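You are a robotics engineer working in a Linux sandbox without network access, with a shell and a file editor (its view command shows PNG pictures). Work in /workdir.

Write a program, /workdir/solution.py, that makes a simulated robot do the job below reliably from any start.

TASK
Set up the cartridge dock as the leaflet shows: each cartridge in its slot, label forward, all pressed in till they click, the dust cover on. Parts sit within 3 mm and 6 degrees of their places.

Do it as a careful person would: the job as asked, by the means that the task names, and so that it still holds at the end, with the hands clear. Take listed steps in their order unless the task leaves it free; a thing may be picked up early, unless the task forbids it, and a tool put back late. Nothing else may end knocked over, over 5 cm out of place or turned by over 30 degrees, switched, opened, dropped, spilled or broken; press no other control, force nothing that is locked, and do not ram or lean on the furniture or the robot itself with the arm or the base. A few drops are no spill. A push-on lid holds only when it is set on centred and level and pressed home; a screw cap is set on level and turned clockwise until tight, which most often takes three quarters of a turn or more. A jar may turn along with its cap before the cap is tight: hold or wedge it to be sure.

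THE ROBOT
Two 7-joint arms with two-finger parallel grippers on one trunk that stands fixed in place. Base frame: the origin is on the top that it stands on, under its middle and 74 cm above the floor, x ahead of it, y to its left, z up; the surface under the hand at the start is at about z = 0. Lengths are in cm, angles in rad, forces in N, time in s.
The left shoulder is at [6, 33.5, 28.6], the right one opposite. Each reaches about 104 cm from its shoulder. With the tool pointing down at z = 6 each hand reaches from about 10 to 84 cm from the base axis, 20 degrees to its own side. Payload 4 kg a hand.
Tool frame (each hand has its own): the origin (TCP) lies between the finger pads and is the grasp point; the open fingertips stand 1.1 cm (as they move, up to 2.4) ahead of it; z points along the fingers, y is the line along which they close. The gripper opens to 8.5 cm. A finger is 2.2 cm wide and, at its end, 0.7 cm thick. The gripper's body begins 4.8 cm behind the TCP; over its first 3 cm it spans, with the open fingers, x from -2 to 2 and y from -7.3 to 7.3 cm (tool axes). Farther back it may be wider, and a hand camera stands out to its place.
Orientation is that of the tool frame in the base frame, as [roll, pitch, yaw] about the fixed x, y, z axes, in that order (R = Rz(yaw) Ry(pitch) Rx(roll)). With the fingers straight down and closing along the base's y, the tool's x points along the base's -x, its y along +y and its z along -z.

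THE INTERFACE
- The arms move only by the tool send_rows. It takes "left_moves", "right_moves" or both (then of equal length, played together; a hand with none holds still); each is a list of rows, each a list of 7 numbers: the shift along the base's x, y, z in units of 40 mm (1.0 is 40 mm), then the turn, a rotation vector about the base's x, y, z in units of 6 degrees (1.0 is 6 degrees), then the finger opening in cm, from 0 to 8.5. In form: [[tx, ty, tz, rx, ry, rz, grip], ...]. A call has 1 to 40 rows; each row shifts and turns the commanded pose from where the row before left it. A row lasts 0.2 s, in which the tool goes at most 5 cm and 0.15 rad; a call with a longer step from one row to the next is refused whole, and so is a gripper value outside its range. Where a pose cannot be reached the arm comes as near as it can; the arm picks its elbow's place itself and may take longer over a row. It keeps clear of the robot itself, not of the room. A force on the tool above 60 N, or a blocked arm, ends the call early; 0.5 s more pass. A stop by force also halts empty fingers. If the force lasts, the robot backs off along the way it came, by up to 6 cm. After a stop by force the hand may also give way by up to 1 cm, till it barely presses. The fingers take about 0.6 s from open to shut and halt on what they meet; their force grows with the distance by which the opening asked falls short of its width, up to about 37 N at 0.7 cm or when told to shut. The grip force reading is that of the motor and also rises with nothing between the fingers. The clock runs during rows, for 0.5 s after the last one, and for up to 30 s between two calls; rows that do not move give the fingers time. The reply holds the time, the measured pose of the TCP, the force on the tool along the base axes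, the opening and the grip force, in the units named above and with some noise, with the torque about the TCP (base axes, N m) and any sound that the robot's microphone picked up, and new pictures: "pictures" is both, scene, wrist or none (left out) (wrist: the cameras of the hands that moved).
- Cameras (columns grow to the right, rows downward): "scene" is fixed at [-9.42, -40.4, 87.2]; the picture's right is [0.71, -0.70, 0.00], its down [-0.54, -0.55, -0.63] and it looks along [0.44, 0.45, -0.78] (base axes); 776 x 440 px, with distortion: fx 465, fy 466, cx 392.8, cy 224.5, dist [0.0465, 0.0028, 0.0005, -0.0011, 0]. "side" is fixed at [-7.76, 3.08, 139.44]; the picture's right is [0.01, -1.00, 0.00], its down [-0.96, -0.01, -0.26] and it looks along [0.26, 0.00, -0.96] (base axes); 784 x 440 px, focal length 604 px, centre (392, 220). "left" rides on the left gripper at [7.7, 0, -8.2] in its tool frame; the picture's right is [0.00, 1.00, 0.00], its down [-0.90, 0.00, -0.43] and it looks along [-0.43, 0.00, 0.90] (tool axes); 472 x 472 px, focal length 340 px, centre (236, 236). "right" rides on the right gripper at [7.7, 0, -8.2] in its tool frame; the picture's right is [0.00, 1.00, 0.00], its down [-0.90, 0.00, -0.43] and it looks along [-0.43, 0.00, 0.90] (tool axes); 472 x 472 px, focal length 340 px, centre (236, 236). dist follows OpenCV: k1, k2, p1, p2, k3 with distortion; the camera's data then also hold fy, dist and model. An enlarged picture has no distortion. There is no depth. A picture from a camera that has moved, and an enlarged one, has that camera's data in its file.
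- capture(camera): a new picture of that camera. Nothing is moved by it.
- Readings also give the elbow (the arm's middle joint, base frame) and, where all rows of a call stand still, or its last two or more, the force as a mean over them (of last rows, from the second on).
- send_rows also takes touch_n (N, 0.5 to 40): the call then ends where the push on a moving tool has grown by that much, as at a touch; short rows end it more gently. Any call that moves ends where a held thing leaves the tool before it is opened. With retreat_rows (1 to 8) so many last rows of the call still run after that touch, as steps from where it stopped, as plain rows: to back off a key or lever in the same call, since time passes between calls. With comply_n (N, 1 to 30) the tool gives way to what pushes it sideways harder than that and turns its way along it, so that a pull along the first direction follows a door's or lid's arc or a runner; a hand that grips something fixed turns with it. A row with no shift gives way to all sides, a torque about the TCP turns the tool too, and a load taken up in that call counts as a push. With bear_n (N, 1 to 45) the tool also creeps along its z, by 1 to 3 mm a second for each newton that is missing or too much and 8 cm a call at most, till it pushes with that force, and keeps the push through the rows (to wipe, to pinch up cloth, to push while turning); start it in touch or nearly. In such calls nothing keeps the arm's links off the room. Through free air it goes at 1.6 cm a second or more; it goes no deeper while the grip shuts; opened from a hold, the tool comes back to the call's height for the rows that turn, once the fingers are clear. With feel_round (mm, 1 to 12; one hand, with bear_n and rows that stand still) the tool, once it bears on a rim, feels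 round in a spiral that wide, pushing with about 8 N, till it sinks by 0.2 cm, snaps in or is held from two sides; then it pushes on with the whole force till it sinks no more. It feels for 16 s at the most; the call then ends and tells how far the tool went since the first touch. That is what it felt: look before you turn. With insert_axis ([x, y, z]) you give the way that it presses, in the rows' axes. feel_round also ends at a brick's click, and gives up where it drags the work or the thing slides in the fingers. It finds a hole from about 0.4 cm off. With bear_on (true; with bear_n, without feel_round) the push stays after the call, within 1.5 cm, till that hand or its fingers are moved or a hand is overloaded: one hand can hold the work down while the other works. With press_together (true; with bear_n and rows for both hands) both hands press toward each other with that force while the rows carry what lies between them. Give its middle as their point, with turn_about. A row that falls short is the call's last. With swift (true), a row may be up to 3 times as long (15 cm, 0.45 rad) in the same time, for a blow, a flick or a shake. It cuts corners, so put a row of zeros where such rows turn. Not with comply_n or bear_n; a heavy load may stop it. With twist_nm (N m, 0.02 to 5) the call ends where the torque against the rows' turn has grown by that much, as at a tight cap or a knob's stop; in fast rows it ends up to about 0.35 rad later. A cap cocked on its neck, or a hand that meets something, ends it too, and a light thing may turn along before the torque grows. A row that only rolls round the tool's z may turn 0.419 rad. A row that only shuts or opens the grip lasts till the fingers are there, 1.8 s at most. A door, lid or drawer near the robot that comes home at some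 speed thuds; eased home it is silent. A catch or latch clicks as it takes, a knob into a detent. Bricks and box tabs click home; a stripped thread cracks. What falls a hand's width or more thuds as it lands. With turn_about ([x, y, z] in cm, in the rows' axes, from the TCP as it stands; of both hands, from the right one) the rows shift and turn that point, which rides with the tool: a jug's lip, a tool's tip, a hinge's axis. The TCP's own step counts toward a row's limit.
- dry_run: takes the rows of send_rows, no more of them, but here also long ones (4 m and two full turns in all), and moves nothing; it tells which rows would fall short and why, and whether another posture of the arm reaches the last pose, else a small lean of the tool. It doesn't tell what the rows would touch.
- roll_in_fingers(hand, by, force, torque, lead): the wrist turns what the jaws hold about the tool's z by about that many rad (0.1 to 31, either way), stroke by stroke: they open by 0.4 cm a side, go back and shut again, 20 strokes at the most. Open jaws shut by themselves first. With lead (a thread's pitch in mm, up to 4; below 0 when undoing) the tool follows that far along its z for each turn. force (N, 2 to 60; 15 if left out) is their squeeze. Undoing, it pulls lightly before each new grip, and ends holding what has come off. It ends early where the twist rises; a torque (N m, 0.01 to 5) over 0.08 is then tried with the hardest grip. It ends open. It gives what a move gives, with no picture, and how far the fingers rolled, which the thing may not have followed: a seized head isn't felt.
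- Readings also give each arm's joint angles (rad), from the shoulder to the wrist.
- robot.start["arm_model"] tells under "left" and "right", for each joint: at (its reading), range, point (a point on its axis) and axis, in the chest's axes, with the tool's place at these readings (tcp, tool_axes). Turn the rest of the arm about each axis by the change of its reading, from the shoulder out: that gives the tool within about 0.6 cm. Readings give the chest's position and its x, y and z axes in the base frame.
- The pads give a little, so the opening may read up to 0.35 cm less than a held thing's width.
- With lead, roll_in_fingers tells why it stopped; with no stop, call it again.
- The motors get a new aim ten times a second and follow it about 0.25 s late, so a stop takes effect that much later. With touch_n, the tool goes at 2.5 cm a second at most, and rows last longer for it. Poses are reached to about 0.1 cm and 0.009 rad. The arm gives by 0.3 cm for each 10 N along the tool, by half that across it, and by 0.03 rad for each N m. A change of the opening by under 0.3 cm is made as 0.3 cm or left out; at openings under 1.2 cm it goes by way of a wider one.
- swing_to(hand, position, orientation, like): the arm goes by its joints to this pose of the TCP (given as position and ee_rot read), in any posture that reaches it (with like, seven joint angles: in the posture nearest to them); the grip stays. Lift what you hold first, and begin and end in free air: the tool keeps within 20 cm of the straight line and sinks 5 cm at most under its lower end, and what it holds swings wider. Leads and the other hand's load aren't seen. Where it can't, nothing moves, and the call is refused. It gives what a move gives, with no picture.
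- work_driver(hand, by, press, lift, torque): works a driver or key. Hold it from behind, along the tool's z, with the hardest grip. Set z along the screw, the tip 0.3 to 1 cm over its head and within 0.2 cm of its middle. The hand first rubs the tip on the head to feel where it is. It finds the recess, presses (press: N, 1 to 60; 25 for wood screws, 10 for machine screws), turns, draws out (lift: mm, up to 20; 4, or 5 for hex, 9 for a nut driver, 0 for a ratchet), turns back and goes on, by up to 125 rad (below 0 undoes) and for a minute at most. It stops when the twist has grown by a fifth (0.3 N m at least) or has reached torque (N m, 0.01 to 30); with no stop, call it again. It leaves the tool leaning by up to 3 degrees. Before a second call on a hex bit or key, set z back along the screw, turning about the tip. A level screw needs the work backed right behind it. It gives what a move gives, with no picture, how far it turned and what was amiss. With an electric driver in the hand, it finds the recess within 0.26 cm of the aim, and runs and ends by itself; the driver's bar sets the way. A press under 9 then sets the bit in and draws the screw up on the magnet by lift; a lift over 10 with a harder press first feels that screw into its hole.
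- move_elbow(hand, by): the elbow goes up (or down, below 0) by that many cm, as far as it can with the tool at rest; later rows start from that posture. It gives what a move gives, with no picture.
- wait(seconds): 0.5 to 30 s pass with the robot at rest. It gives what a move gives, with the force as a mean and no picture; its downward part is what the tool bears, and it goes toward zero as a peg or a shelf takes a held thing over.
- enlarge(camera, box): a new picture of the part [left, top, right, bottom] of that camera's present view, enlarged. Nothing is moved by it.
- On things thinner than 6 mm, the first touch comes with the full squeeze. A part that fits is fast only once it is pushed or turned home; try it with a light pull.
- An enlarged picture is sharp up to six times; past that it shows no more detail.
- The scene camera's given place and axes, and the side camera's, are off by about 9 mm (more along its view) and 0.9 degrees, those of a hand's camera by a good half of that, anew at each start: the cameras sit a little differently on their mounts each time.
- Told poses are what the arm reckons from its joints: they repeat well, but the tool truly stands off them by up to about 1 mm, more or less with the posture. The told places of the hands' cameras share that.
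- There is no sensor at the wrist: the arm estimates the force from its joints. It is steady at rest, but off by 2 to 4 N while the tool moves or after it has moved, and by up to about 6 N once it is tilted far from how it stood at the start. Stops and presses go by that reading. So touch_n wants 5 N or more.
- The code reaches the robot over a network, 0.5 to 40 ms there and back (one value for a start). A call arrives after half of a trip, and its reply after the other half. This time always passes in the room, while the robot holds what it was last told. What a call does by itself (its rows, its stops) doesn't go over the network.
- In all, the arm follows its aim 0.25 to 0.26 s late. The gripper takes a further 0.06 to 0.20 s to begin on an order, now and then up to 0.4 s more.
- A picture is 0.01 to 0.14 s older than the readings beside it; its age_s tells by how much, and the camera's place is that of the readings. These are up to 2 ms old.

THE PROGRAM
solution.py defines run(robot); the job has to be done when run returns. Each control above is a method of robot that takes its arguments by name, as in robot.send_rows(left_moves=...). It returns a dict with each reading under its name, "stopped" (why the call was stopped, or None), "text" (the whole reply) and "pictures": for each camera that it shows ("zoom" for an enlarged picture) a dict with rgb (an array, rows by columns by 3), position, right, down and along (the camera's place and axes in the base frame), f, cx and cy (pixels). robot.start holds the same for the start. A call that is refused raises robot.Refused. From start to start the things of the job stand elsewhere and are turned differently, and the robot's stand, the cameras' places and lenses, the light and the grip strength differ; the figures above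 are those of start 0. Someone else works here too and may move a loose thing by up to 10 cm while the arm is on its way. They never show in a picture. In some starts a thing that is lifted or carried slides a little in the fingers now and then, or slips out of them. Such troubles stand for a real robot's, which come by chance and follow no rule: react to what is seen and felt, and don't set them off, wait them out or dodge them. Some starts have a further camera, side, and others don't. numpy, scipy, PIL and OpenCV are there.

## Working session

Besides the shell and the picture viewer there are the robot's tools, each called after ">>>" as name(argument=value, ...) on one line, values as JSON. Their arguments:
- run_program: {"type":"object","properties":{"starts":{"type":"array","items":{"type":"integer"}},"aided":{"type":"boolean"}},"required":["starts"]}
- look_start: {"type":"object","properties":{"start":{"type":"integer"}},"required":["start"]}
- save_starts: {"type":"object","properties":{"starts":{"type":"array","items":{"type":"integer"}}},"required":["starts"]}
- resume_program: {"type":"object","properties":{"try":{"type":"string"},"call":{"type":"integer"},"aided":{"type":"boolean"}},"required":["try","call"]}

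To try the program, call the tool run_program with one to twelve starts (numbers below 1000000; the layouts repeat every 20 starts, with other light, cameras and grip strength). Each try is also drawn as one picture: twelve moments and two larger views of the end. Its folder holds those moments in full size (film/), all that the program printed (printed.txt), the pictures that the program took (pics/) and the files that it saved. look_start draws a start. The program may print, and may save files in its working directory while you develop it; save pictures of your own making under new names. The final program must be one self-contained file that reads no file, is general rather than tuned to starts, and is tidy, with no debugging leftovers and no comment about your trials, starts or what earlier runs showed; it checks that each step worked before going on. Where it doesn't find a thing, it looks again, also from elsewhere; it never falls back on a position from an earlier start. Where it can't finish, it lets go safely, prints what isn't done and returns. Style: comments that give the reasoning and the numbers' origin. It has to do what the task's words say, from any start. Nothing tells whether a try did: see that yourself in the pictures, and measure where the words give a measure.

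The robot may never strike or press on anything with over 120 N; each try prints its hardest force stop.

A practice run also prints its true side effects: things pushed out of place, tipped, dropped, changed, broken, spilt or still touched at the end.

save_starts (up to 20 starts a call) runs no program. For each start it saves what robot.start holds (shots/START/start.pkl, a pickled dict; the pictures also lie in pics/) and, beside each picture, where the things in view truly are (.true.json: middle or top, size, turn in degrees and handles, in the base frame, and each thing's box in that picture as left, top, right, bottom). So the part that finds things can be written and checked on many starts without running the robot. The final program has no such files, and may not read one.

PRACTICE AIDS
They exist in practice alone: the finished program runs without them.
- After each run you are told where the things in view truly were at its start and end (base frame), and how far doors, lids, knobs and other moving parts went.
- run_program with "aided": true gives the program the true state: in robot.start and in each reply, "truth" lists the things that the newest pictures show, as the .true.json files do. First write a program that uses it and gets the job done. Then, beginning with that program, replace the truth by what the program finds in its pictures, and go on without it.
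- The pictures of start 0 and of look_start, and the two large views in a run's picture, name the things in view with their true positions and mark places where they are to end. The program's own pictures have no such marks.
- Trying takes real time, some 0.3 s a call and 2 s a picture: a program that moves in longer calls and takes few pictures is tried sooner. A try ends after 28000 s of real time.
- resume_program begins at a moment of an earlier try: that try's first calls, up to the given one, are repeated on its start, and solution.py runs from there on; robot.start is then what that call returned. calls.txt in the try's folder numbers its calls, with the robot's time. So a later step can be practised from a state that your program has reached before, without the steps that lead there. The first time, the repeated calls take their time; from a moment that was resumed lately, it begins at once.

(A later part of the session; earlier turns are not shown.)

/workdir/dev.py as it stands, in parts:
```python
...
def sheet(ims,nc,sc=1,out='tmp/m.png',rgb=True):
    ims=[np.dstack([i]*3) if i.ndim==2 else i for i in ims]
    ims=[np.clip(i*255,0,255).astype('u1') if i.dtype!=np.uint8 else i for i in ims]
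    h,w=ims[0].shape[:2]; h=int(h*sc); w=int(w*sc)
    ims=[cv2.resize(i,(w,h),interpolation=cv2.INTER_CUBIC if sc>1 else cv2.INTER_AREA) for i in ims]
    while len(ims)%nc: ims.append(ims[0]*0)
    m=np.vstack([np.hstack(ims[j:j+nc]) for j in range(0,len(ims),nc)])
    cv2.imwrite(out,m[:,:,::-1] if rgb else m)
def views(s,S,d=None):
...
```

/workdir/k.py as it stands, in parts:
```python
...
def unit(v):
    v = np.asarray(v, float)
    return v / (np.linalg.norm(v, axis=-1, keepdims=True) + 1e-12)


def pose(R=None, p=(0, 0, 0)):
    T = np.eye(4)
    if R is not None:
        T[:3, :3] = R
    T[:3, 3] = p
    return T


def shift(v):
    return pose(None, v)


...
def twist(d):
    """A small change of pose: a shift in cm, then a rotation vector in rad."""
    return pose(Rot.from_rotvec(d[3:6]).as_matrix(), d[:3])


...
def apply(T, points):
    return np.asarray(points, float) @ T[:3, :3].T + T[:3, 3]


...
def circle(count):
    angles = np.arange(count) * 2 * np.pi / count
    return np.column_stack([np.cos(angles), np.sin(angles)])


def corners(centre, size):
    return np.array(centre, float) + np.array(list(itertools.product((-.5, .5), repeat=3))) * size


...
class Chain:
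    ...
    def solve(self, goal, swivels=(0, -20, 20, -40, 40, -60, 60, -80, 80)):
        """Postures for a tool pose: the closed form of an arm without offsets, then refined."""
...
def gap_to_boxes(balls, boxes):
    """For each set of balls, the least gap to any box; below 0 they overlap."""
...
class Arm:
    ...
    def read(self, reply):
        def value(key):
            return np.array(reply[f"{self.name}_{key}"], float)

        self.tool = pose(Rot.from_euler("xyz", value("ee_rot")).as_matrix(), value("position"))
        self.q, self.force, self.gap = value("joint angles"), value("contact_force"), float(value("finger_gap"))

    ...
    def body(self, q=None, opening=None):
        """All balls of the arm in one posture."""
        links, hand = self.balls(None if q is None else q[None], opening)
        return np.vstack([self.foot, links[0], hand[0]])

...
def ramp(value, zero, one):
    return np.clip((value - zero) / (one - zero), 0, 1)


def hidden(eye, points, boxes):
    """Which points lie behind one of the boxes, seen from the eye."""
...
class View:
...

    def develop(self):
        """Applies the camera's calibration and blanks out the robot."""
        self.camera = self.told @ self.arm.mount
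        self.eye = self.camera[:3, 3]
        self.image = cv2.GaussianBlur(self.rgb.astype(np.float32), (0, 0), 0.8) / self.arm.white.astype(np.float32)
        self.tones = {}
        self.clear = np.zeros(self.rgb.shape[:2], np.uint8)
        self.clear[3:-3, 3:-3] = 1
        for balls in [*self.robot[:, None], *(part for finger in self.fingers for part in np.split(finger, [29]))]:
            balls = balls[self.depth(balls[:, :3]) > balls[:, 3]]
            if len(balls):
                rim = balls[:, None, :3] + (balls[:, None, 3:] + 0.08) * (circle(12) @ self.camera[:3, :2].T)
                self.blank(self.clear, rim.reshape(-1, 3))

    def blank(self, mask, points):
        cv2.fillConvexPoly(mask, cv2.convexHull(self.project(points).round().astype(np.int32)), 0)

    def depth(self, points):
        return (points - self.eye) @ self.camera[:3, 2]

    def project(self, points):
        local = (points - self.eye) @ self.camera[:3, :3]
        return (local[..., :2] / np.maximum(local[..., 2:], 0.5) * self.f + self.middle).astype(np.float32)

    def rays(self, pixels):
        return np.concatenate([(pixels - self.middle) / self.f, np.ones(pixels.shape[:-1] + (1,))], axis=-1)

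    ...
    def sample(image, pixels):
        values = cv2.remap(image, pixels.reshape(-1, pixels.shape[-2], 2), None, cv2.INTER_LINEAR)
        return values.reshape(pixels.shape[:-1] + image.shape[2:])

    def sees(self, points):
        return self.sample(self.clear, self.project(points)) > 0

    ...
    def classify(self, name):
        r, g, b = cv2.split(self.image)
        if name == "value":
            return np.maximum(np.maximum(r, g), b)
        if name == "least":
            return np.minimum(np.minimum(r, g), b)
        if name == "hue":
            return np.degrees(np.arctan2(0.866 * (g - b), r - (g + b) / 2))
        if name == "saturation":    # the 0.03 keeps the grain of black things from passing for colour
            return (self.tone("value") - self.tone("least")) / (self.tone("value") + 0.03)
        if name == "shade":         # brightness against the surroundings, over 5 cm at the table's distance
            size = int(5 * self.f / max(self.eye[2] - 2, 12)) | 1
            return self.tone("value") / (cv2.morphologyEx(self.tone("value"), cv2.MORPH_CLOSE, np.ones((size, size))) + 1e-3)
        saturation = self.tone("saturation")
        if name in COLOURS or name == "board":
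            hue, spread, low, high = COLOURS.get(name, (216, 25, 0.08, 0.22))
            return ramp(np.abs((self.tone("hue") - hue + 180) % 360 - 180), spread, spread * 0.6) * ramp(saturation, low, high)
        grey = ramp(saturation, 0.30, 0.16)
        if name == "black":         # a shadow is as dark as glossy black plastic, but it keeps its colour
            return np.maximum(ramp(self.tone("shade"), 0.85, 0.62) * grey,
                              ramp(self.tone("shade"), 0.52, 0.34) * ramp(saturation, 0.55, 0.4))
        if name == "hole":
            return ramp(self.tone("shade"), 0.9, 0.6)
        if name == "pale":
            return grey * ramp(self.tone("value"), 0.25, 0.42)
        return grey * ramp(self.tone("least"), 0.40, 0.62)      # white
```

```bash
cd /workdir && python - <<'E'
s=open('/workdir/src/50_views.py').read()
a=s.index('    def develop(self):'); b=s.index('    def blank(')
s=s[:a]+'''    def develop(self):
        """Applies the camera's white balance and its place."""
        self.image = cv2.GaussianBlur(self.rgb.astype(np.float32), (0, 0), 0.8) / self.arm.white.astype(np.float32)
        self.tones = {}
        self.place()

    def place(self):
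        """Applies the camera's place on its mount and blanks out the robot."""
        self.camera = self.told @ self.arm.mount
        self.eye = self.camera[:3, 3]
        self.clear = np.zeros(self.rgb.shape[:2], np.uint8)
        self.clear[2:-20, 2:-2] = 1         # the palm shows in the lowest rows
        for balls in [*self.robot[:, None], *(part for finger in self.fingers for part in np.split(finger, [29]))]:
            balls = balls[self.depth(balls[:, :3]) > balls[:, 3]]
            if len(balls):
                rim = balls[:, None, :3] + (balls[:, None, 3:] + 0.08) * (circle(12) @ self.camera[:3, :2].T)
                self.blank(self.clear, rim.reshape(-1, 3))

'''+s[b:]
a=s.index('        if name == "black":'); b=s.index('        if name == "hole"')
s=s[:a]+'''        if name == "black":
            # A shadow is as dark as glossy black plastic, but it keeps its colour. Where two colours meet,
            # they mix to a thin grey line, which the opening removes.
            black = np.maximum(ramp(self.tone("shade"), 0.85, 0.62) * grey,
                               ramp(self.tone("shade"), 0.52, 0.34) * ramp(saturation, 0.55, 0.4))
            return cv2.morphologyEx(black, cv2.MORPH_OPEN, np.ones((4, 4)))
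        if name == "glass":         # the cover pulls whatever lies behind it towards a middle grey
            return cv2.GaussianBlur(1.5 - 3.5 * saturation - 3 * np.maximum(self.tone("least") - 0.5, 0), (0, 0), 1.0)
'''+s[b:]
s=s.replace('np.ones((4, 4))','np.ones((3, 3))')
s+='''

def balance(views):
    """The colour of white in these views. The white deck may be overexposed; the blue board never is."""
    pixels = np.vstack([view.rgb[::4, ::4][view.clear[::4, ::4] > 0] for view in views]).astype(float)
    order = np.argsort((pixels[:, 2] + 1) / (pixels[:, 0] + 1))
    board = np.median(pixels[order[int(0.86 * len(order)):int(0.97 * len(order))]], axis=0)
    return board / [0.478, 0.596, 0.75]     # the board's colour, measured against the deck
'''
open('/workdir/src/50_views.py','w').write(s)
E
cat > src/45_things.py <<'E'

# ----------------------------------------------------------------------------- the things of the job
# All sizes were measured in enlarged hand-camera pictures and by closing the fingers on the parts.
class Solid:
    """A convex piece of a thing, in one material: a box with rounded edges, or a cylinder round z."""

    def __init__(self, centre, size, tone, bevel=0.0, cylinder=False):
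        self.tone, self.size = tone, np.array(size, float)
        self.box = shift(centre), self.size
        if cylinder:
            vertices = [(*p, z) for p in circle(32) * size[0] / 2 for z in (-size[2] / 2, size[2] / 2)]
        else:
            signs, inner = corners((0, 0, 0), 2), corners((0, 0, 0), self.size - 2 * np.asarray(bevel))
            outwards = unit(list(itertools.product((0, 1), repeat=3))[1:])
            vertices = (inner[:, None] + signs[:, None] * outwards * bevel).reshape(-1, 3)
        self.vertices = np.unique(np.round(vertices, 4), axis=0) + centre
        # Spots on the surface, about half a centimetre apart; each normal is as long as its spot's area.
        spots, normals = [], []
        for axis, sign in itertools.product(range(3), (-1, 1)):
            counts = np.clip(np.round(self.size / 0.5), 1, 12).astype(int)
            counts[axis] = 1
            face = (np.indices(counts).reshape(3, -1).T + 0.5) / counts - 0.5
            face[:, axis] = sign / 2
            spots.append(face * self.size)
            normals += [sign * np.eye(3)[axis] * np.delete(self.size, axis).prod() / len(face)] * len(face)
        spots, normals = np.vstack(spots), np.array(normals)
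        if cylinder:
            spots[:, :2] = unit(spots[:, :2]) * np.abs(spots[:, :2]).max(axis=1, keepdims=True)
            side = normals[:, 2] == 0
            normals[side, :2] = unit(spots[side, :2]) * np.linalg.norm(normals[side], axis=1, keepdims=True)
        wanted = np.linalg.norm(normals, axis=1) > 0
        self.spots, self.normals = spots[wanted] + centre, normals[wanted]


class Thing:
    """A thing made of solids, the first being its body, and of flat marks on that body."""

    def __init__(self, name, solids, marks=(), outlined=1):
        self.name, self.solids, self.marks = name, solids, marks
        self.body = solids[0]
        self.outlined = solids[:outlined]       # the solids whose outlines give its pose
        for mark in marks:
            bare = gap_to_boxes(np.pad(self.body.spots, ((0, 0), (0, 1)))[:, None], [mark.box]) > 0.15
            self.body.spots, self.body.normals = self.body.spots[bare], self.body.normals[bare]
        self.pose = None        # where it is believed to be
        self.views = []         # the pictures that this belief rests on

    def boxes(self, T=None, opaque=False):
        T = self.pose if T is None else T
        return [(T @ solid.box[0], solid.size) for solid in self.solids
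                if solid.tone != "hole" and not (opaque and solid.tone == "glass")]


BOARD_TOP, DECK, HOLDER_TOP = 0.9, 4.3, 2.0
# The dock's frame lies in the middle of its deck, with x to the back and y to the left.
SLOTS = [(x, 2.35 + y, 0) for x in (2.3, -2.3) for y in (5.4, 0, -5.4)]
LINK, SHAFT = (3.0, -9.47, 0), (-2.88, -9.45, 0)


def make_dock():
    holes = [Solid(slot, (1.1, 3.5, 0), "hole") for slot in SLOTS] + [Solid(LINK, (0.55, 1.3, 0), "hole")]
    return Thing("dock", [Solid((0, 0, -1), (12, 24, 2), "white", (1, 1, 0.1)), *holes], outlined=8)


def make_holder(size):
    return Thing("holder", [Solid((0, 0, 0), (*size, HOLDER_TOP - BOARD_TOP), "black")])


def make_cartridge(colour):
    """Its frame lies in the middle of the body and is turned as in the dock: the label looks along -x."""
    return Thing(colour + " cartridge",
                 [Solid((0, 0, 0), (1.6, 4.2, 4.2), colour, 0.15), Solid((0, 0, -2.8), (1.0, 3.4, 1.4), "black")],
                 [Solid((-0.8, 0, 0), (0, 3.4, 3.2), "pale"), Solid((-0.35, 0, 2.1), (0.5, 3.5, 0), "pale")])


def make_stick():
    return Thing("link stick", [Solid((0, 0, 0), (0.9, 1.8, 3.4), "pink", 0.15), Solid((0, 0, -2.3), (0.45, 1.2, 1.2), "pale")])


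def make_knob():
    return Thing("knob", [Solid((0, 0, 0), (2.75, 2.75, 1.8), "black", cylinder=True)])


def make_cover():
    return Thing("dust cover", [Solid((0, 0, 0), (1.4, 3.6, 1.4), "black", 0.3), Solid((0, 0, -3.4), (9.6, 17, 5.4), "glass")], outlined=2)
E
cat > src/55_fit.py <<'E'

# ----------------------------------------------------------------------------- fitting models to pictures
ANY, FLAT = (0, 1, 2, 3, 4, 5), (0, 1, 5)       # which shifts (0-2) and turns (3-5) a fit may use


def trace(view, solid, T, reach, blockers):
    """Looks across the solid's outline for its edge in the picture, up to reach cm to each side.

    Gives, for each visible point of the outline: the point, the normal of the plane through the eye and the
    edge, the point's distance from that plane, how sure that distance is, and whether an edge was found.
    """
    vertices = apply(T, solid.vertices)
    if view.depth(vertices).min() < 1.5:
        return np.zeros((0, 9))
    pixels = view.project(vertices)
    ring = cv2.convexHull(pixels, returnPoints=False)[:, 0]
    ring = np.append(ring, ring[0])
    sides = np.diff(pixels[ring], axis=0)
    arc = np.concatenate([[0], np.cumsum(np.linalg.norm(sides, axis=1))])
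    count = int(np.clip(arc[-1] / 4, 8, 120))
    side, share = np.divmod(np.interp((np.arange(count) + 0.5) / count * arc[-1], arc, np.arange(len(arc))), 1)
    side = side.astype(int)
    points = vertices[ring[side]] + share[:, None] * (vertices[ring[side + 1]] - vertices[ring[side]])
    visible = view.sees(points)
    visible[visible] = ~hidden(view.eye, points[visible], blockers)
    if not visible.any():
        return np.zeros((0, 9))
    points, along = points[visible], unit(sides[side[visible]])
    outward, at, scale = along[:, ::-1] * [1, -1], view.project(points), view.f / view.depth(points)
    width = int(np.clip(reach * np.median(scale), 2, 60))
    steps = np.arange(-width - 4, width + 5)
    lines = (at[:, None] + outward[:, None] * steps[:, None]).astype(np.float32)
    colour, tone, clear = (view.sample(image, lines) for image in (view.image, view.tone(solid.tone), view.clear))
    # The edge is where the colour changes fastest, among the places where the material ends.
    ends = np.clip(tone[:, :-6] - tone[:, 6:], 0, 1) * clear[:, :-6] * clear[:, 6:]
    strength = np.linalg.norm(colour[:, 4:-2] - colour[:, 2:-4], axis=2) * np.sqrt(ends)
    k = 1 + (strength * np.exp(-0.5 * (steps[3:-3] / (width + 2)) ** 2))[:, 1:-1].argmax(axis=1)
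    before, peak, after = (strength[np.arange(len(k)), k + i] for i in (-1, 0, 1))
    offset = steps[3:-3][k] + np.clip(0.5 * (after - before) / np.maximum(2 * peak - before - after, 1e-6), -1, 1)
    found = (peak > 0.008) & (ends[np.arange(len(k)), k] > 0.2) & (np.abs(offset) < width + 0.5)
    edge = at + outward * offset[:, None]
    normals = unit(np.cross(view.rays(edge), view.rays(edge + along))) @ view.camera[:3, :3].T
    # An edge is good to about half a pixel; the arm's told pose and the models add 0.3 mm.
    return np.column_stack([points, normals, ((points - view.eye) * normals).sum(axis=1), np.hypot(0.5 / scale, 0.03), found])


def trace_thing(view, thing, T, reach, blockers):
    own = thing.boxes(T, opaque=True)
    return np.vstack([trace(view, solid, T, reach, list(blockers) + (own[1:] if solid is thing.body else own[:1]))
                      for solid in thing.outlined])


def leverage(edges, origin):
    """How each edge distance changes with a small shift and turn of the thing, in the axes of origin."""
    normals = edges[:, 3:6] @ origin[:3, :3]
    return np.hstack([normals, np.cross((edges[:, :3] - origin[:3, 3]) @ origin[:3, :3], normals)])


def robust_step(J, edges, reach, damping):
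    """The least-squares step that brings the outlines on to their edges, deaf to stray edges."""
    distance, sigma, found = edges[:, 6:].T
    step = np.zeros(J.shape[1])
    for tolerance in (reach / 2, reach / 3, reach / 5, reach / 5):
        weight = found / sigma ** 2 / (1 + ((distance + J @ step) / np.maximum(1.5 * sigma, tolerance)) ** 2) ** 2
        step = -np.linalg.solve(J.T @ (J * weight[:, None]) + np.diag(damping), J.T @ (weight * distance))
    return step


def fit(thing, T, views, reaches, blockers=(), free=ANY, axes=None):
    """Moves the pose T until the thing's outlines lie on the edges in the views."""
    free = list(free)
    for reach in reaches:
        edges = np.vstack([trace_thing(view, thing, T, reach, blockers) for view in views])
        origin = pose(axes, T[:3, 3])
        step = np.zeros(6)
        step[free] = robust_step(leverage(edges, origin)[:, free], edges, reach, np.array([20, 20, 20, 150, 150, 150])[free])
        T = origin @ twist(step) @ np.linalg.inv(origin) @ T
    return T


def support(thing, T, views, blockers=()):
    """The share of the visible outline that lies on an edge, and how many of its points are visible."""
    edges = np.vstack([trace_thing(view, thing, T, 0.3, blockers) for view in views])
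    good = (edges[:, 8] > 0) & (np.abs(edges[:, 6]) < 2.5 * edges[:, 7])
    return good.sum() / max(len(edges), 1), len(edges)


def evidence(thing, poses, views, blockers=()):
    """For each pose: the area in cm² that shows the right material less the area that doesn't, and their sum."""
    gain, seen = np.zeros(len(poses)), np.zeros(len(poses))
    R, origins = poses[:, :3, :3], poses[:, None, :3, 3]
    for solid in [*thing.solids, *thing.marks]:
        if solid.tone == "glass":
            continue
        points = solid.spots @ R.transpose(0, 2, 1) + origins
        others = [other.box for other in thing.solids if other is not solid and other.tone not in ("hole", "glass")]
        for view in views:
            eye = (view.eye - origins) @ R
            area = np.maximum((solid.normals * unit(eye - solid.spots)).sum(axis=-1), 0) * view.sees(points)
            if area.any():
                area *= ~hidden(eye, solid.spots, others) & ~hidden(view.eye, points, blockers)
                gain += (area * (2 * view.sample(view.tone(solid.tone), view.project(points)) - 1)).sum(axis=1)
                seen += area.sum(axis=1)
    return gain, seen


def calibrate(dock, views):
    """Finds the dock's pose together with the places of the cameras on their mounts."""
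    arms = list(dict.fromkeys(view.arm for view in views))
    for reach in (1.8, 1.4, 1.0, 0.6, 0.4, 0.25, 0.15, 0.15):
        edges, J, origin = [], [], shift(dock.pose[:3, 3])
        for view in views:
            edges.append(trace_thing(view, dock, dock.pose, reach, ()))
            J.append(np.hstack([leverage(edges[-1], origin)[:, FLAT],
                                *(-leverage(edges[-1], view.camera) * (arm is view.arm) for arm in arms)]))
        step = robust_step(np.vstack(J), np.vstack(edges), reach, [20, 20, 150] + [20, 20, 20, 2e4, 2e4, 2e4] * len(arms))
        dock.pose = origin @ twist([step[0], step[1], 0, 0, 0, step[2]]) @ np.linalg.inv(origin) @ dock.pose
        for arm, change in zip(arms, step[3:].reshape(-1, 6)):
            arm.mount = arm.mount @ twist(change)
        for view in views:
            view.place()
E
cat >> dev.py <<'E'
def draw(S,v,things,im=None,sc=2):
    im=cv2.resize(np.ascontiguousarray(v.rgb),None,fx=sc,fy=sc,interpolation=cv2.INTER_CUBIC) if im is None else im
    for t,T in things:
        if T is None: continue
        for s in list(t.solids)+list(t.marks):
            P=S.apply(T,s.vertices)
            if v.depth(P).min()<1.5: continue
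            h=cv2.convexHull((((v.project(P)+.5)*sc-.5)*8).astype('i4'))
            cv2.polylines(im,[h],True,(0,255,255) if s is t.body else (255,255,0),1,cv2.LINE_AA,3)
    return im
def crop(S,v,things,c,half=6,n=300):
    u=v.project(np.array(c)[None])[0]; r=half*v.f/v.depth(np.array(c)); sc=n/2/r
    im=draw(S,v,things,sc=sc); return cv2.getRectSubPix(im,(n,n),tuple(map(float,(u+.5)*sc)))
E
cat src/*.py > k.py; cat > c2.py <<'E'
from dev import *
import k as S,time
def setup(s):
    V,arms,T=views(s,S)
    for a in arms.values(): a.white=S.balance([v for n,v in V.items() if v.arm is a and n.startswith('survey')])
    for v in V.values(): v.develop()
    dock=S.make_dock(); dock.pose=S.shift(np.array(T['cartridge dock']['centre'])*[1,1,0]+[.5,-.5,S.DECK])
    cv=[v for n,v in V.items() if n.startswith(('cal','survey'))]
    S.calibrate(dock,cv)
    for v in V.values(): v.place()
    return V,arms,T,dock,cv
if __name__=='__main__':
  for s in range(20,30):
    t0=time.time(); V,arms,T,dock,cv=setup(s)
    print(s,dock.pose[:3,3]-T['cartridge dock']['centre'],np.degrees(dock.pose[1,0]).round(2),[np.r_[a.mount[:3,3],np.degrees(Rot.from_matrix(a.mount[:3,:3]).as_rotvec())].round(2).tolist() for a in arms.values()],np.round([S.support(dock,dock.pose,[v])[0] for v in cv if v.name[0]=='c'],2),round(time.time()-t0,1))
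    if s==20: sheet([draw(S,V[n],[(dock,dock.pose)]) for n in('cal_left0','cal_right1')],2)
E
python c2.py
```

```text
20 [-0.057  0.143  1.1  ] -0.0 [[0.06, 0.62, 0.07, -0.2, -0.19, 0.1], [0.03, 0.64, 0.11, 0.93, -0.26, -0.35]] [0.95 0.91 0.89 0.67 0.84 0.77] 0.6
21 [ 0.017 -0.018  1.1  ] 0.15 [[-0.06, 0.21, -0.09, 0.66, 0.02, 0.04], [0.7, -0.23, 0.09, 0.25, 0.04, -0.08]] [0.83 0.92 0.22 0.96 0.95 0.94] 0.7
22 [0.006 0.006 1.1  ] -0.07 [[-0.09, -0.05, -1.36, -0.21, 0.03, 0.48], [0.04, -0.36, -1.28, -0.23, -0.66, -0.27]] [0.96 0.87 0.94 0.78 0.69 0.9 ] 0.5
23 [0.003 0.042 1.1  ] -0.15 [[0.17, 0.44, 0.12, -0.06, 0.02, -0.11], [-0.06, -0.26, -0.08, -0.12, 0.17, -0.13]] [0.95 0.93 0.86 0.93 0.94 0.95] 0.6
24 [0.041 0.055 1.1  ] 0.16 [[0.47, -0.28, -0.72, 0.21, -0.13, -0.24], [-0.09, -0.16, 0.31, -0.19, -0.02, -0.14]] [0.18 0.89 0.94 0.93 0.96 0.95] 0.5
25 [-0.045 -0.073  1.1  ] -0.23 [[-0.01, -0.37, 0.21, 0.18, 0.13, 0.02], [0.6, 0.34, 1.15, 0.5, -0.57, 0.6]] [0.76 0.58 0.69 0.93 0.92 0.95] 0.6
26 [-0.036 -0.004  1.1  ] -0.06 [[-0.08, 0.07, -0.02, 0.15, 0.09, -0.27], [-0.42, -0.11, 0.39, -0.23, 0.19, -0.15]] [0.76 0.95 0.22 0.93 0.95 0.94] 0.6
27 [-0.046 -0.007  1.1  ] 0.08 [[-0.55, -0.03, -1.02, 0.32, 0.97, 0.79], [-0.2, -0.38, -0.34, -0.18, -0.41, 0.03]] [0.19 0.86 0.74 0.94 0.83 0.95] 0.5
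28 [0.011 0.049 1.1  ] 0.42 [[0.03, 0.5, -0.36, 1.06, 0.49, -0.53], [-0.09, -0.12, -0.4, 0.07, 0.85, 0.05]] [0.95 0.92 0.27 0.94 0.86 0.94] 0.6
29 [0.003 0.005 1.1  ] 0.04 [[-0.13, 0.02, -0.1, 0.04, 0.25, 0.28], [0.04, 0.46, 0.26, 0.37, 0.12, -0.2]] [0.95 0.95 0.77 0.7  0.94 0.64] 0.6
```

View /workdir/tmp/m.png

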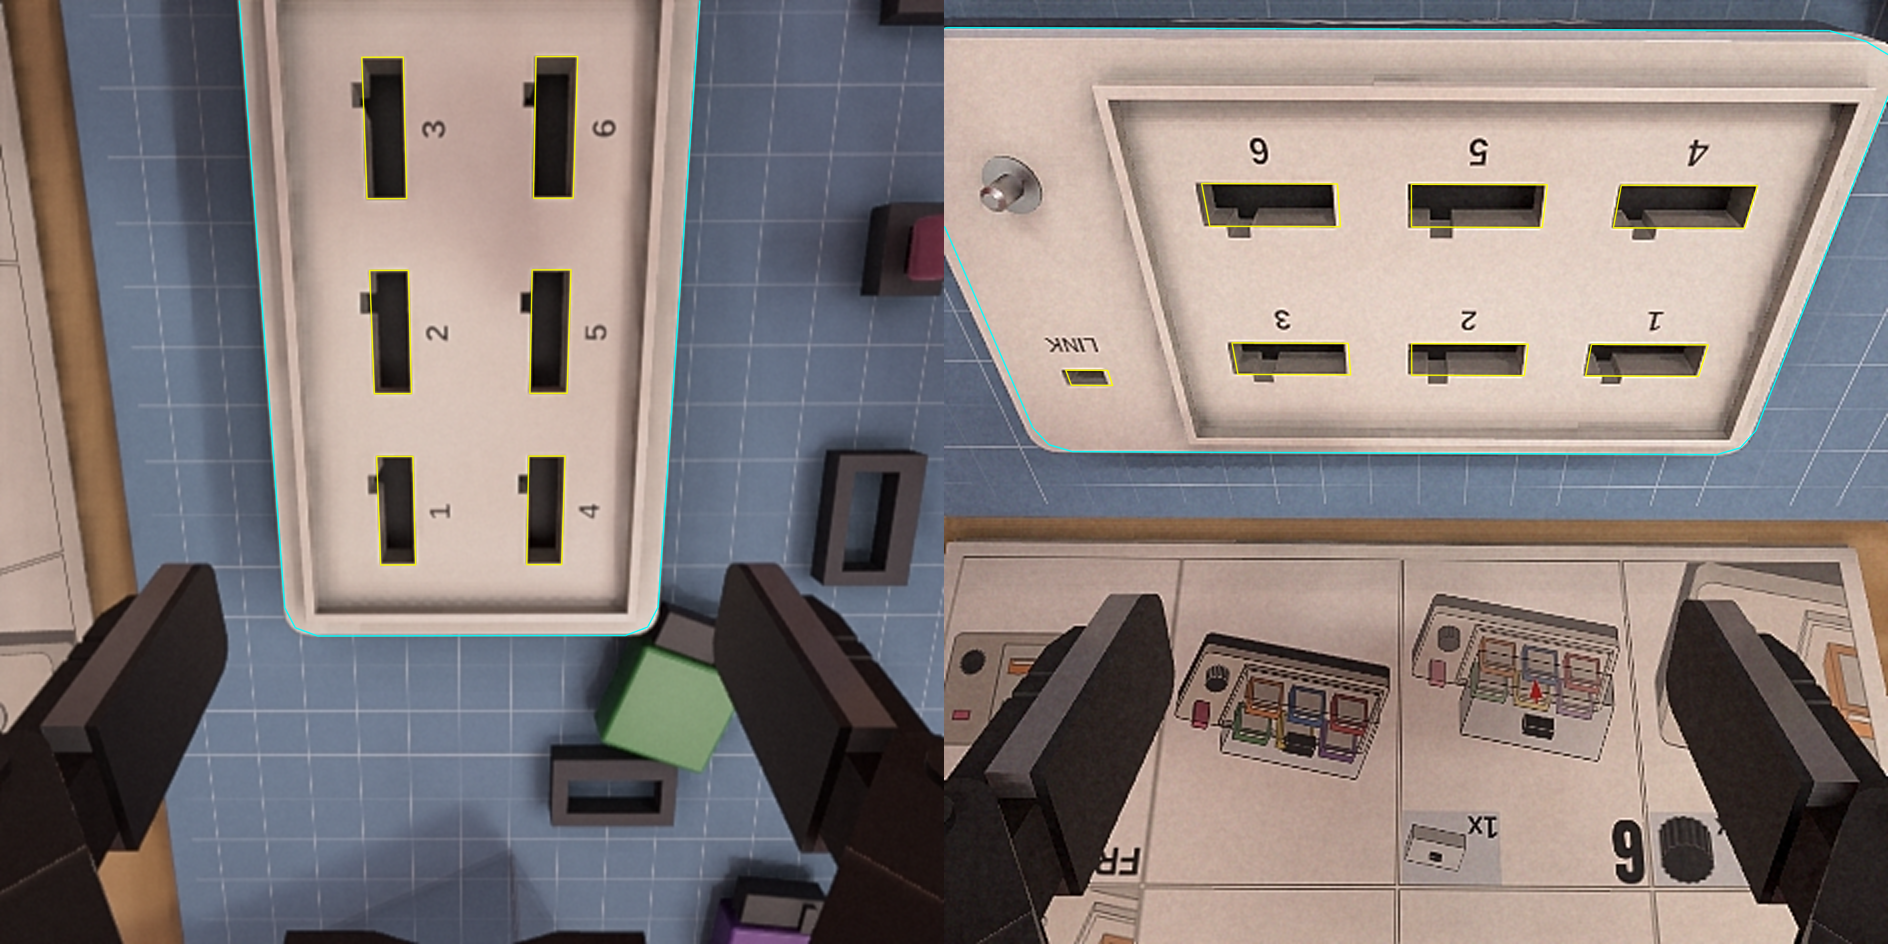

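```bash
cd /workdir && python - <<'E'
s=open('/workdir/src/55_fit.py').read()
a=s.index('def calibrate(')
s=s[:a]+'''def calibrate(dock, views):
    """Finds the dock's pose together with the places of the cameras on their mounts.

    In each posture the arm stands up to 1 mm off its told pose, so each view gets a small shift of its own.
    """
    arms = list(dict.fromkeys(view.arm for view in views))
    slips, start = np.zeros((len(views), 3)), dock.pose
    for reach in (1.8, 1.4, 1.0, 0.6, 0.4, 0.25, 0.15, 0.15):
        edges, J, origin = [], [], shift(dock.pose[:3, 3])
        for view, slip in zip(views, slips):
            edges.append(trace_thing(view, dock, shift(slip) @ dock.pose, reach, ()))
            moved = leverage(edges[-1], origin)
            J.append(np.hstack([moved[:, FLAT], *(-leverage(edges[-1], view.camera) * (arm is view.arm) for arm in arms),
                                *(moved[:, :3] * (other is view) for other in views)]))
            edges[-1][:, 6] -= moved[:, :3] @ slip
        # Neighbouring edge points err together, so the 0.6 mm expected of a shift counts twenty-fold.
        damping = [20, 20, 150] + [20, 20, 20, 4e4, 4e4, 4e4] * len(arms) + [20 / 0.06 ** 2] * slips.size
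        step = robust_step(np.vstack(J), np.vstack(edges), reach, damping, np.r_[np.zeros(3 + 6 * len(arms)), slips.ravel()])
        dock.pose = origin @ twist([step[0], step[1], 0, 0, 0, step[2]]) @ np.linalg.inv(origin) @ dock.pose
        for arm, change in zip(arms, step[3:3 + 6 * len(arms)].reshape(-1, 6)):
            arm.mount = arm.mount @ twist(change)
        slips = step[-slips.size:].reshape(-1, 3)
        for view in views:
            view.place()
    return slips
'''
s=s.replace('def robust_step(J, edges, reach, damping):','def robust_step(J, edges, reach, damping, step=None):').replace('    step = np.zeros(J.shape[1])\n','    step = np.zeros(J.shape[1]) if step is None else step\n')
open('/workdir/src/55_fit.py','w').write(s)
E
cat src/*.py > k.py; sed -i 's/    S.calibrate(dock,cv)/    dock.slips=S.calibrate(dock,cv)/' c2.py; cat > c3.py <<'E'
from c2 import *
R=[]
for s in range(20,30):
    V,arms,T,dock,cv=setup(s)
    print(s,(dock.pose[:2,3]-T['cartridge dock']['centre'][:2]).round(2),np.degrees(dock.pose[1,0]).round(2),[(S.fit(dock,S.shift(sl)@dock.pose,[v],[.2,.15],free=(0,1,2))[:3,3]-dock.pose[:3,3]).round(2).tolist() for v,sl in zip(cv,dock.slips) if v.name[0]=='c'])
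    for v,sl in zip(cv,dock.slips):
        if v.name[0]!='c': continue
        P=S.fit(dock,S.shift(sl)@dock.pose,[v],[.2,.15],free=(0,1,2,5))
        for i,so in enumerate(dock.solids):
            e=S.trace(v,so,P,.2,[]); e=e[e[:,8]>0]
            if not len(e): continue
            p=S.apply(np.linalg.inv(P),e[:,:3]); n=e[:,3:6]@P[:3,:3]; out=np.sign(((p-so.box[0][:3,3])[:,:2]*n[:,:2]).sum(1))
            ax=np.abs(n[:,:2]).argmax(1); sg=np.sign((p-so.box[0][:3,3])[np.arange(len(p)),ax])
            R+=list(np.c_[np.full(len(p),i),ax,sg,p[:,2]<-.5,-e[:,6]*out/np.abs(n[np.arange(len(p)),ax]),n[:,2]*out/np.abs(n[np.arange(len(p)),ax])])
R=np.array(R)
for i in range(8):
    print(i,[(ax,sg,low,round(float(np.median(r[:,4])),3),len(r)) for ax in(0,1) for sg in(-1,1) for low in(0,1) if len(r:=R[(R[:,:4]==[i,ax,sg,low]).all(1)])])
r=R[(R[:,0]==0)]
for a,b in zip(np.arange(-.8,.8,.15),np.arange(-.65,.9,.15)):
    k=(r[:,5]>a)&(r[:,5]<b)
    if k.any(): print(round(a,2),k.sum(),np.median(r[k,4]).round(3),end='; ')
E
python c3.py
```

```text
20 [-0.08  0.09] -0.05 [[0.07, 0.05, -0.0], [0.05, 0.1, -0.03], [0.0, 0.11, 0.0], [-0.01, -0.13, 0.03], [-0.05, -0.05, -0.05], [-0.06, -0.06, -0.03]]
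21 [-0.04  0.01] 0.12 [[-0.05, 0.03, -0.02], [0.02, 0.03, -0.07], [-0.09, 0.02, 0.04], [0.05, -0.01, 0.0], [0.07, -0.02, -0.06], [0.07, -0.01, 0.05]]
22 [0.01 0.05] 0.06 [[-0.02, -0.04, -0.01], [0.01, -0.05, -0.01], [0.01, -0.07, 0.05], [-0.03, 0.08, -0.01], [0.04, 0.06, -0.02], [0.02, 0.07, -0.03]]
23 [0.01 0.05] -0.12 [[0.02, 0.03, -0.02], [0.05, 0.04, -0.04], [-0.02, 0.04, 0.04], [-0.02, -0.04, 0.02], [0.01, -0.01, -0.02], [-0.02, -0.04, -0.01]]
24 [0.01 0.06] 0.13 [[-0.06, 0.04, -0.02], [0.0, -0.02, -0.03], [-0.05, 0.02, 0.03], [0.04, -0.01, 0.04], [0.06, -0.01, -0.07], [0.04, -0.02, 0.0]]
25 [-0.04  0.  ] -0.09 [[-0.03, 0.07, 0.03], [0.04, 0.07, -0.04], [0.02, 0.11, -0.06], [0.01, -0.09, 0.01], [0.0, -0.05, -0.02], [-0.02, -0.1, 0.0]]
26 [-0.08  0.04] 0.12 [[-0.04, 0.07, -0.02], [0.04, 0.06, -0.09], [-0.1, 0.05, 0.05], [0.05, -0.04, 0.05], [0.07, -0.03, -0.07], [0.04, -0.07, 0.02]]
27 [0.02 0.04] -0.09 [[0.06, 0.03, -0.01], [0.06, 0.05, -0.04], [0.04, 0.08, 0.04], [-0.06, -0.07, 0.01], [-0.02, -0.03, -0.03], [-0.08, -0.03, -0.02]]
28 [-0.02  0.06] 0.2 [[-0.04, 0.02, -0.01], [0.01, 0.01, -0.05], [-0.06, 0.01, 0.03], [0.04, -0.0, 0.02], [0.05, -0.01, -0.04], [0.03, -0.02, -0.01]]
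29 [-0.01  0.02] -0.0 [[0.04, -0.0, -0.01], [0.07, -0.0, -0.0], [0.05, 0.08, 0.04], [-0.04, -0.09, 0.03], [-0.05, -0.01, -0.07], [-0.05, 0.02, -0.04]]
0 [(0, -1, 0, 0.009, 1350), (0, -1, 1, -0.065, 833), (0, 1, 0, 0.019, 1980), (1, -1, 0, 0.057, 552), (1, 1, 0, -0.002, 701)]
1 [(0, -1, 0, -0.004, 817), (0, 1, 0, -0.021, 679), (1, -1, 0, 0.001, 263), (1, 1, 0, -0.021, 161)]
2 [(0, -1, 0, -0.004, 903), (0, 1, 0, -0.018, 777), (1, -1, 0, -0.023, 267), (1, 1, 0, -0.009, 276)]
3 [(0, -1, 0, -0.004, 899), (0, 1, 0, -0.019, 787), (1, -1, 0, -0.023, 270), (1, 1, 0, 0.0, 276)]
4 [(0, -1, 0, -0.008, 869), (0, 1, 0, -0.007, 695), (1, -1, 0, -0.001, 290), (1, 1, 0, -0.012, 187)]
5 [(0, -1, 0, -0.007, 946), (0, 1, 0, -0.011, 797), (1, -1, 0, -0.024, 296), (1, 1, 0, -0.009, 292)]
6 [(0, -1, 0, -0.006, 953), (0, 1, 0, -0.011, 804), (1, -1, 0, -0.019, 293), (1, 1, 0, -0.008, 296)]
7 [(0, -1, 0, 0.006, 176), (0, 1, 0, -0.04, 181), (1, -1, 0, -0.086, 75), (1, 1, 0, 0.044, 80)]
-0.2 806 -0.066; -0.05 51 0.071; 0.1 1 0.109; 0.25 2568 0.01; 0.4 257 -0.019; 0.55 831 0.012; 0.7 639 0.061; 
```

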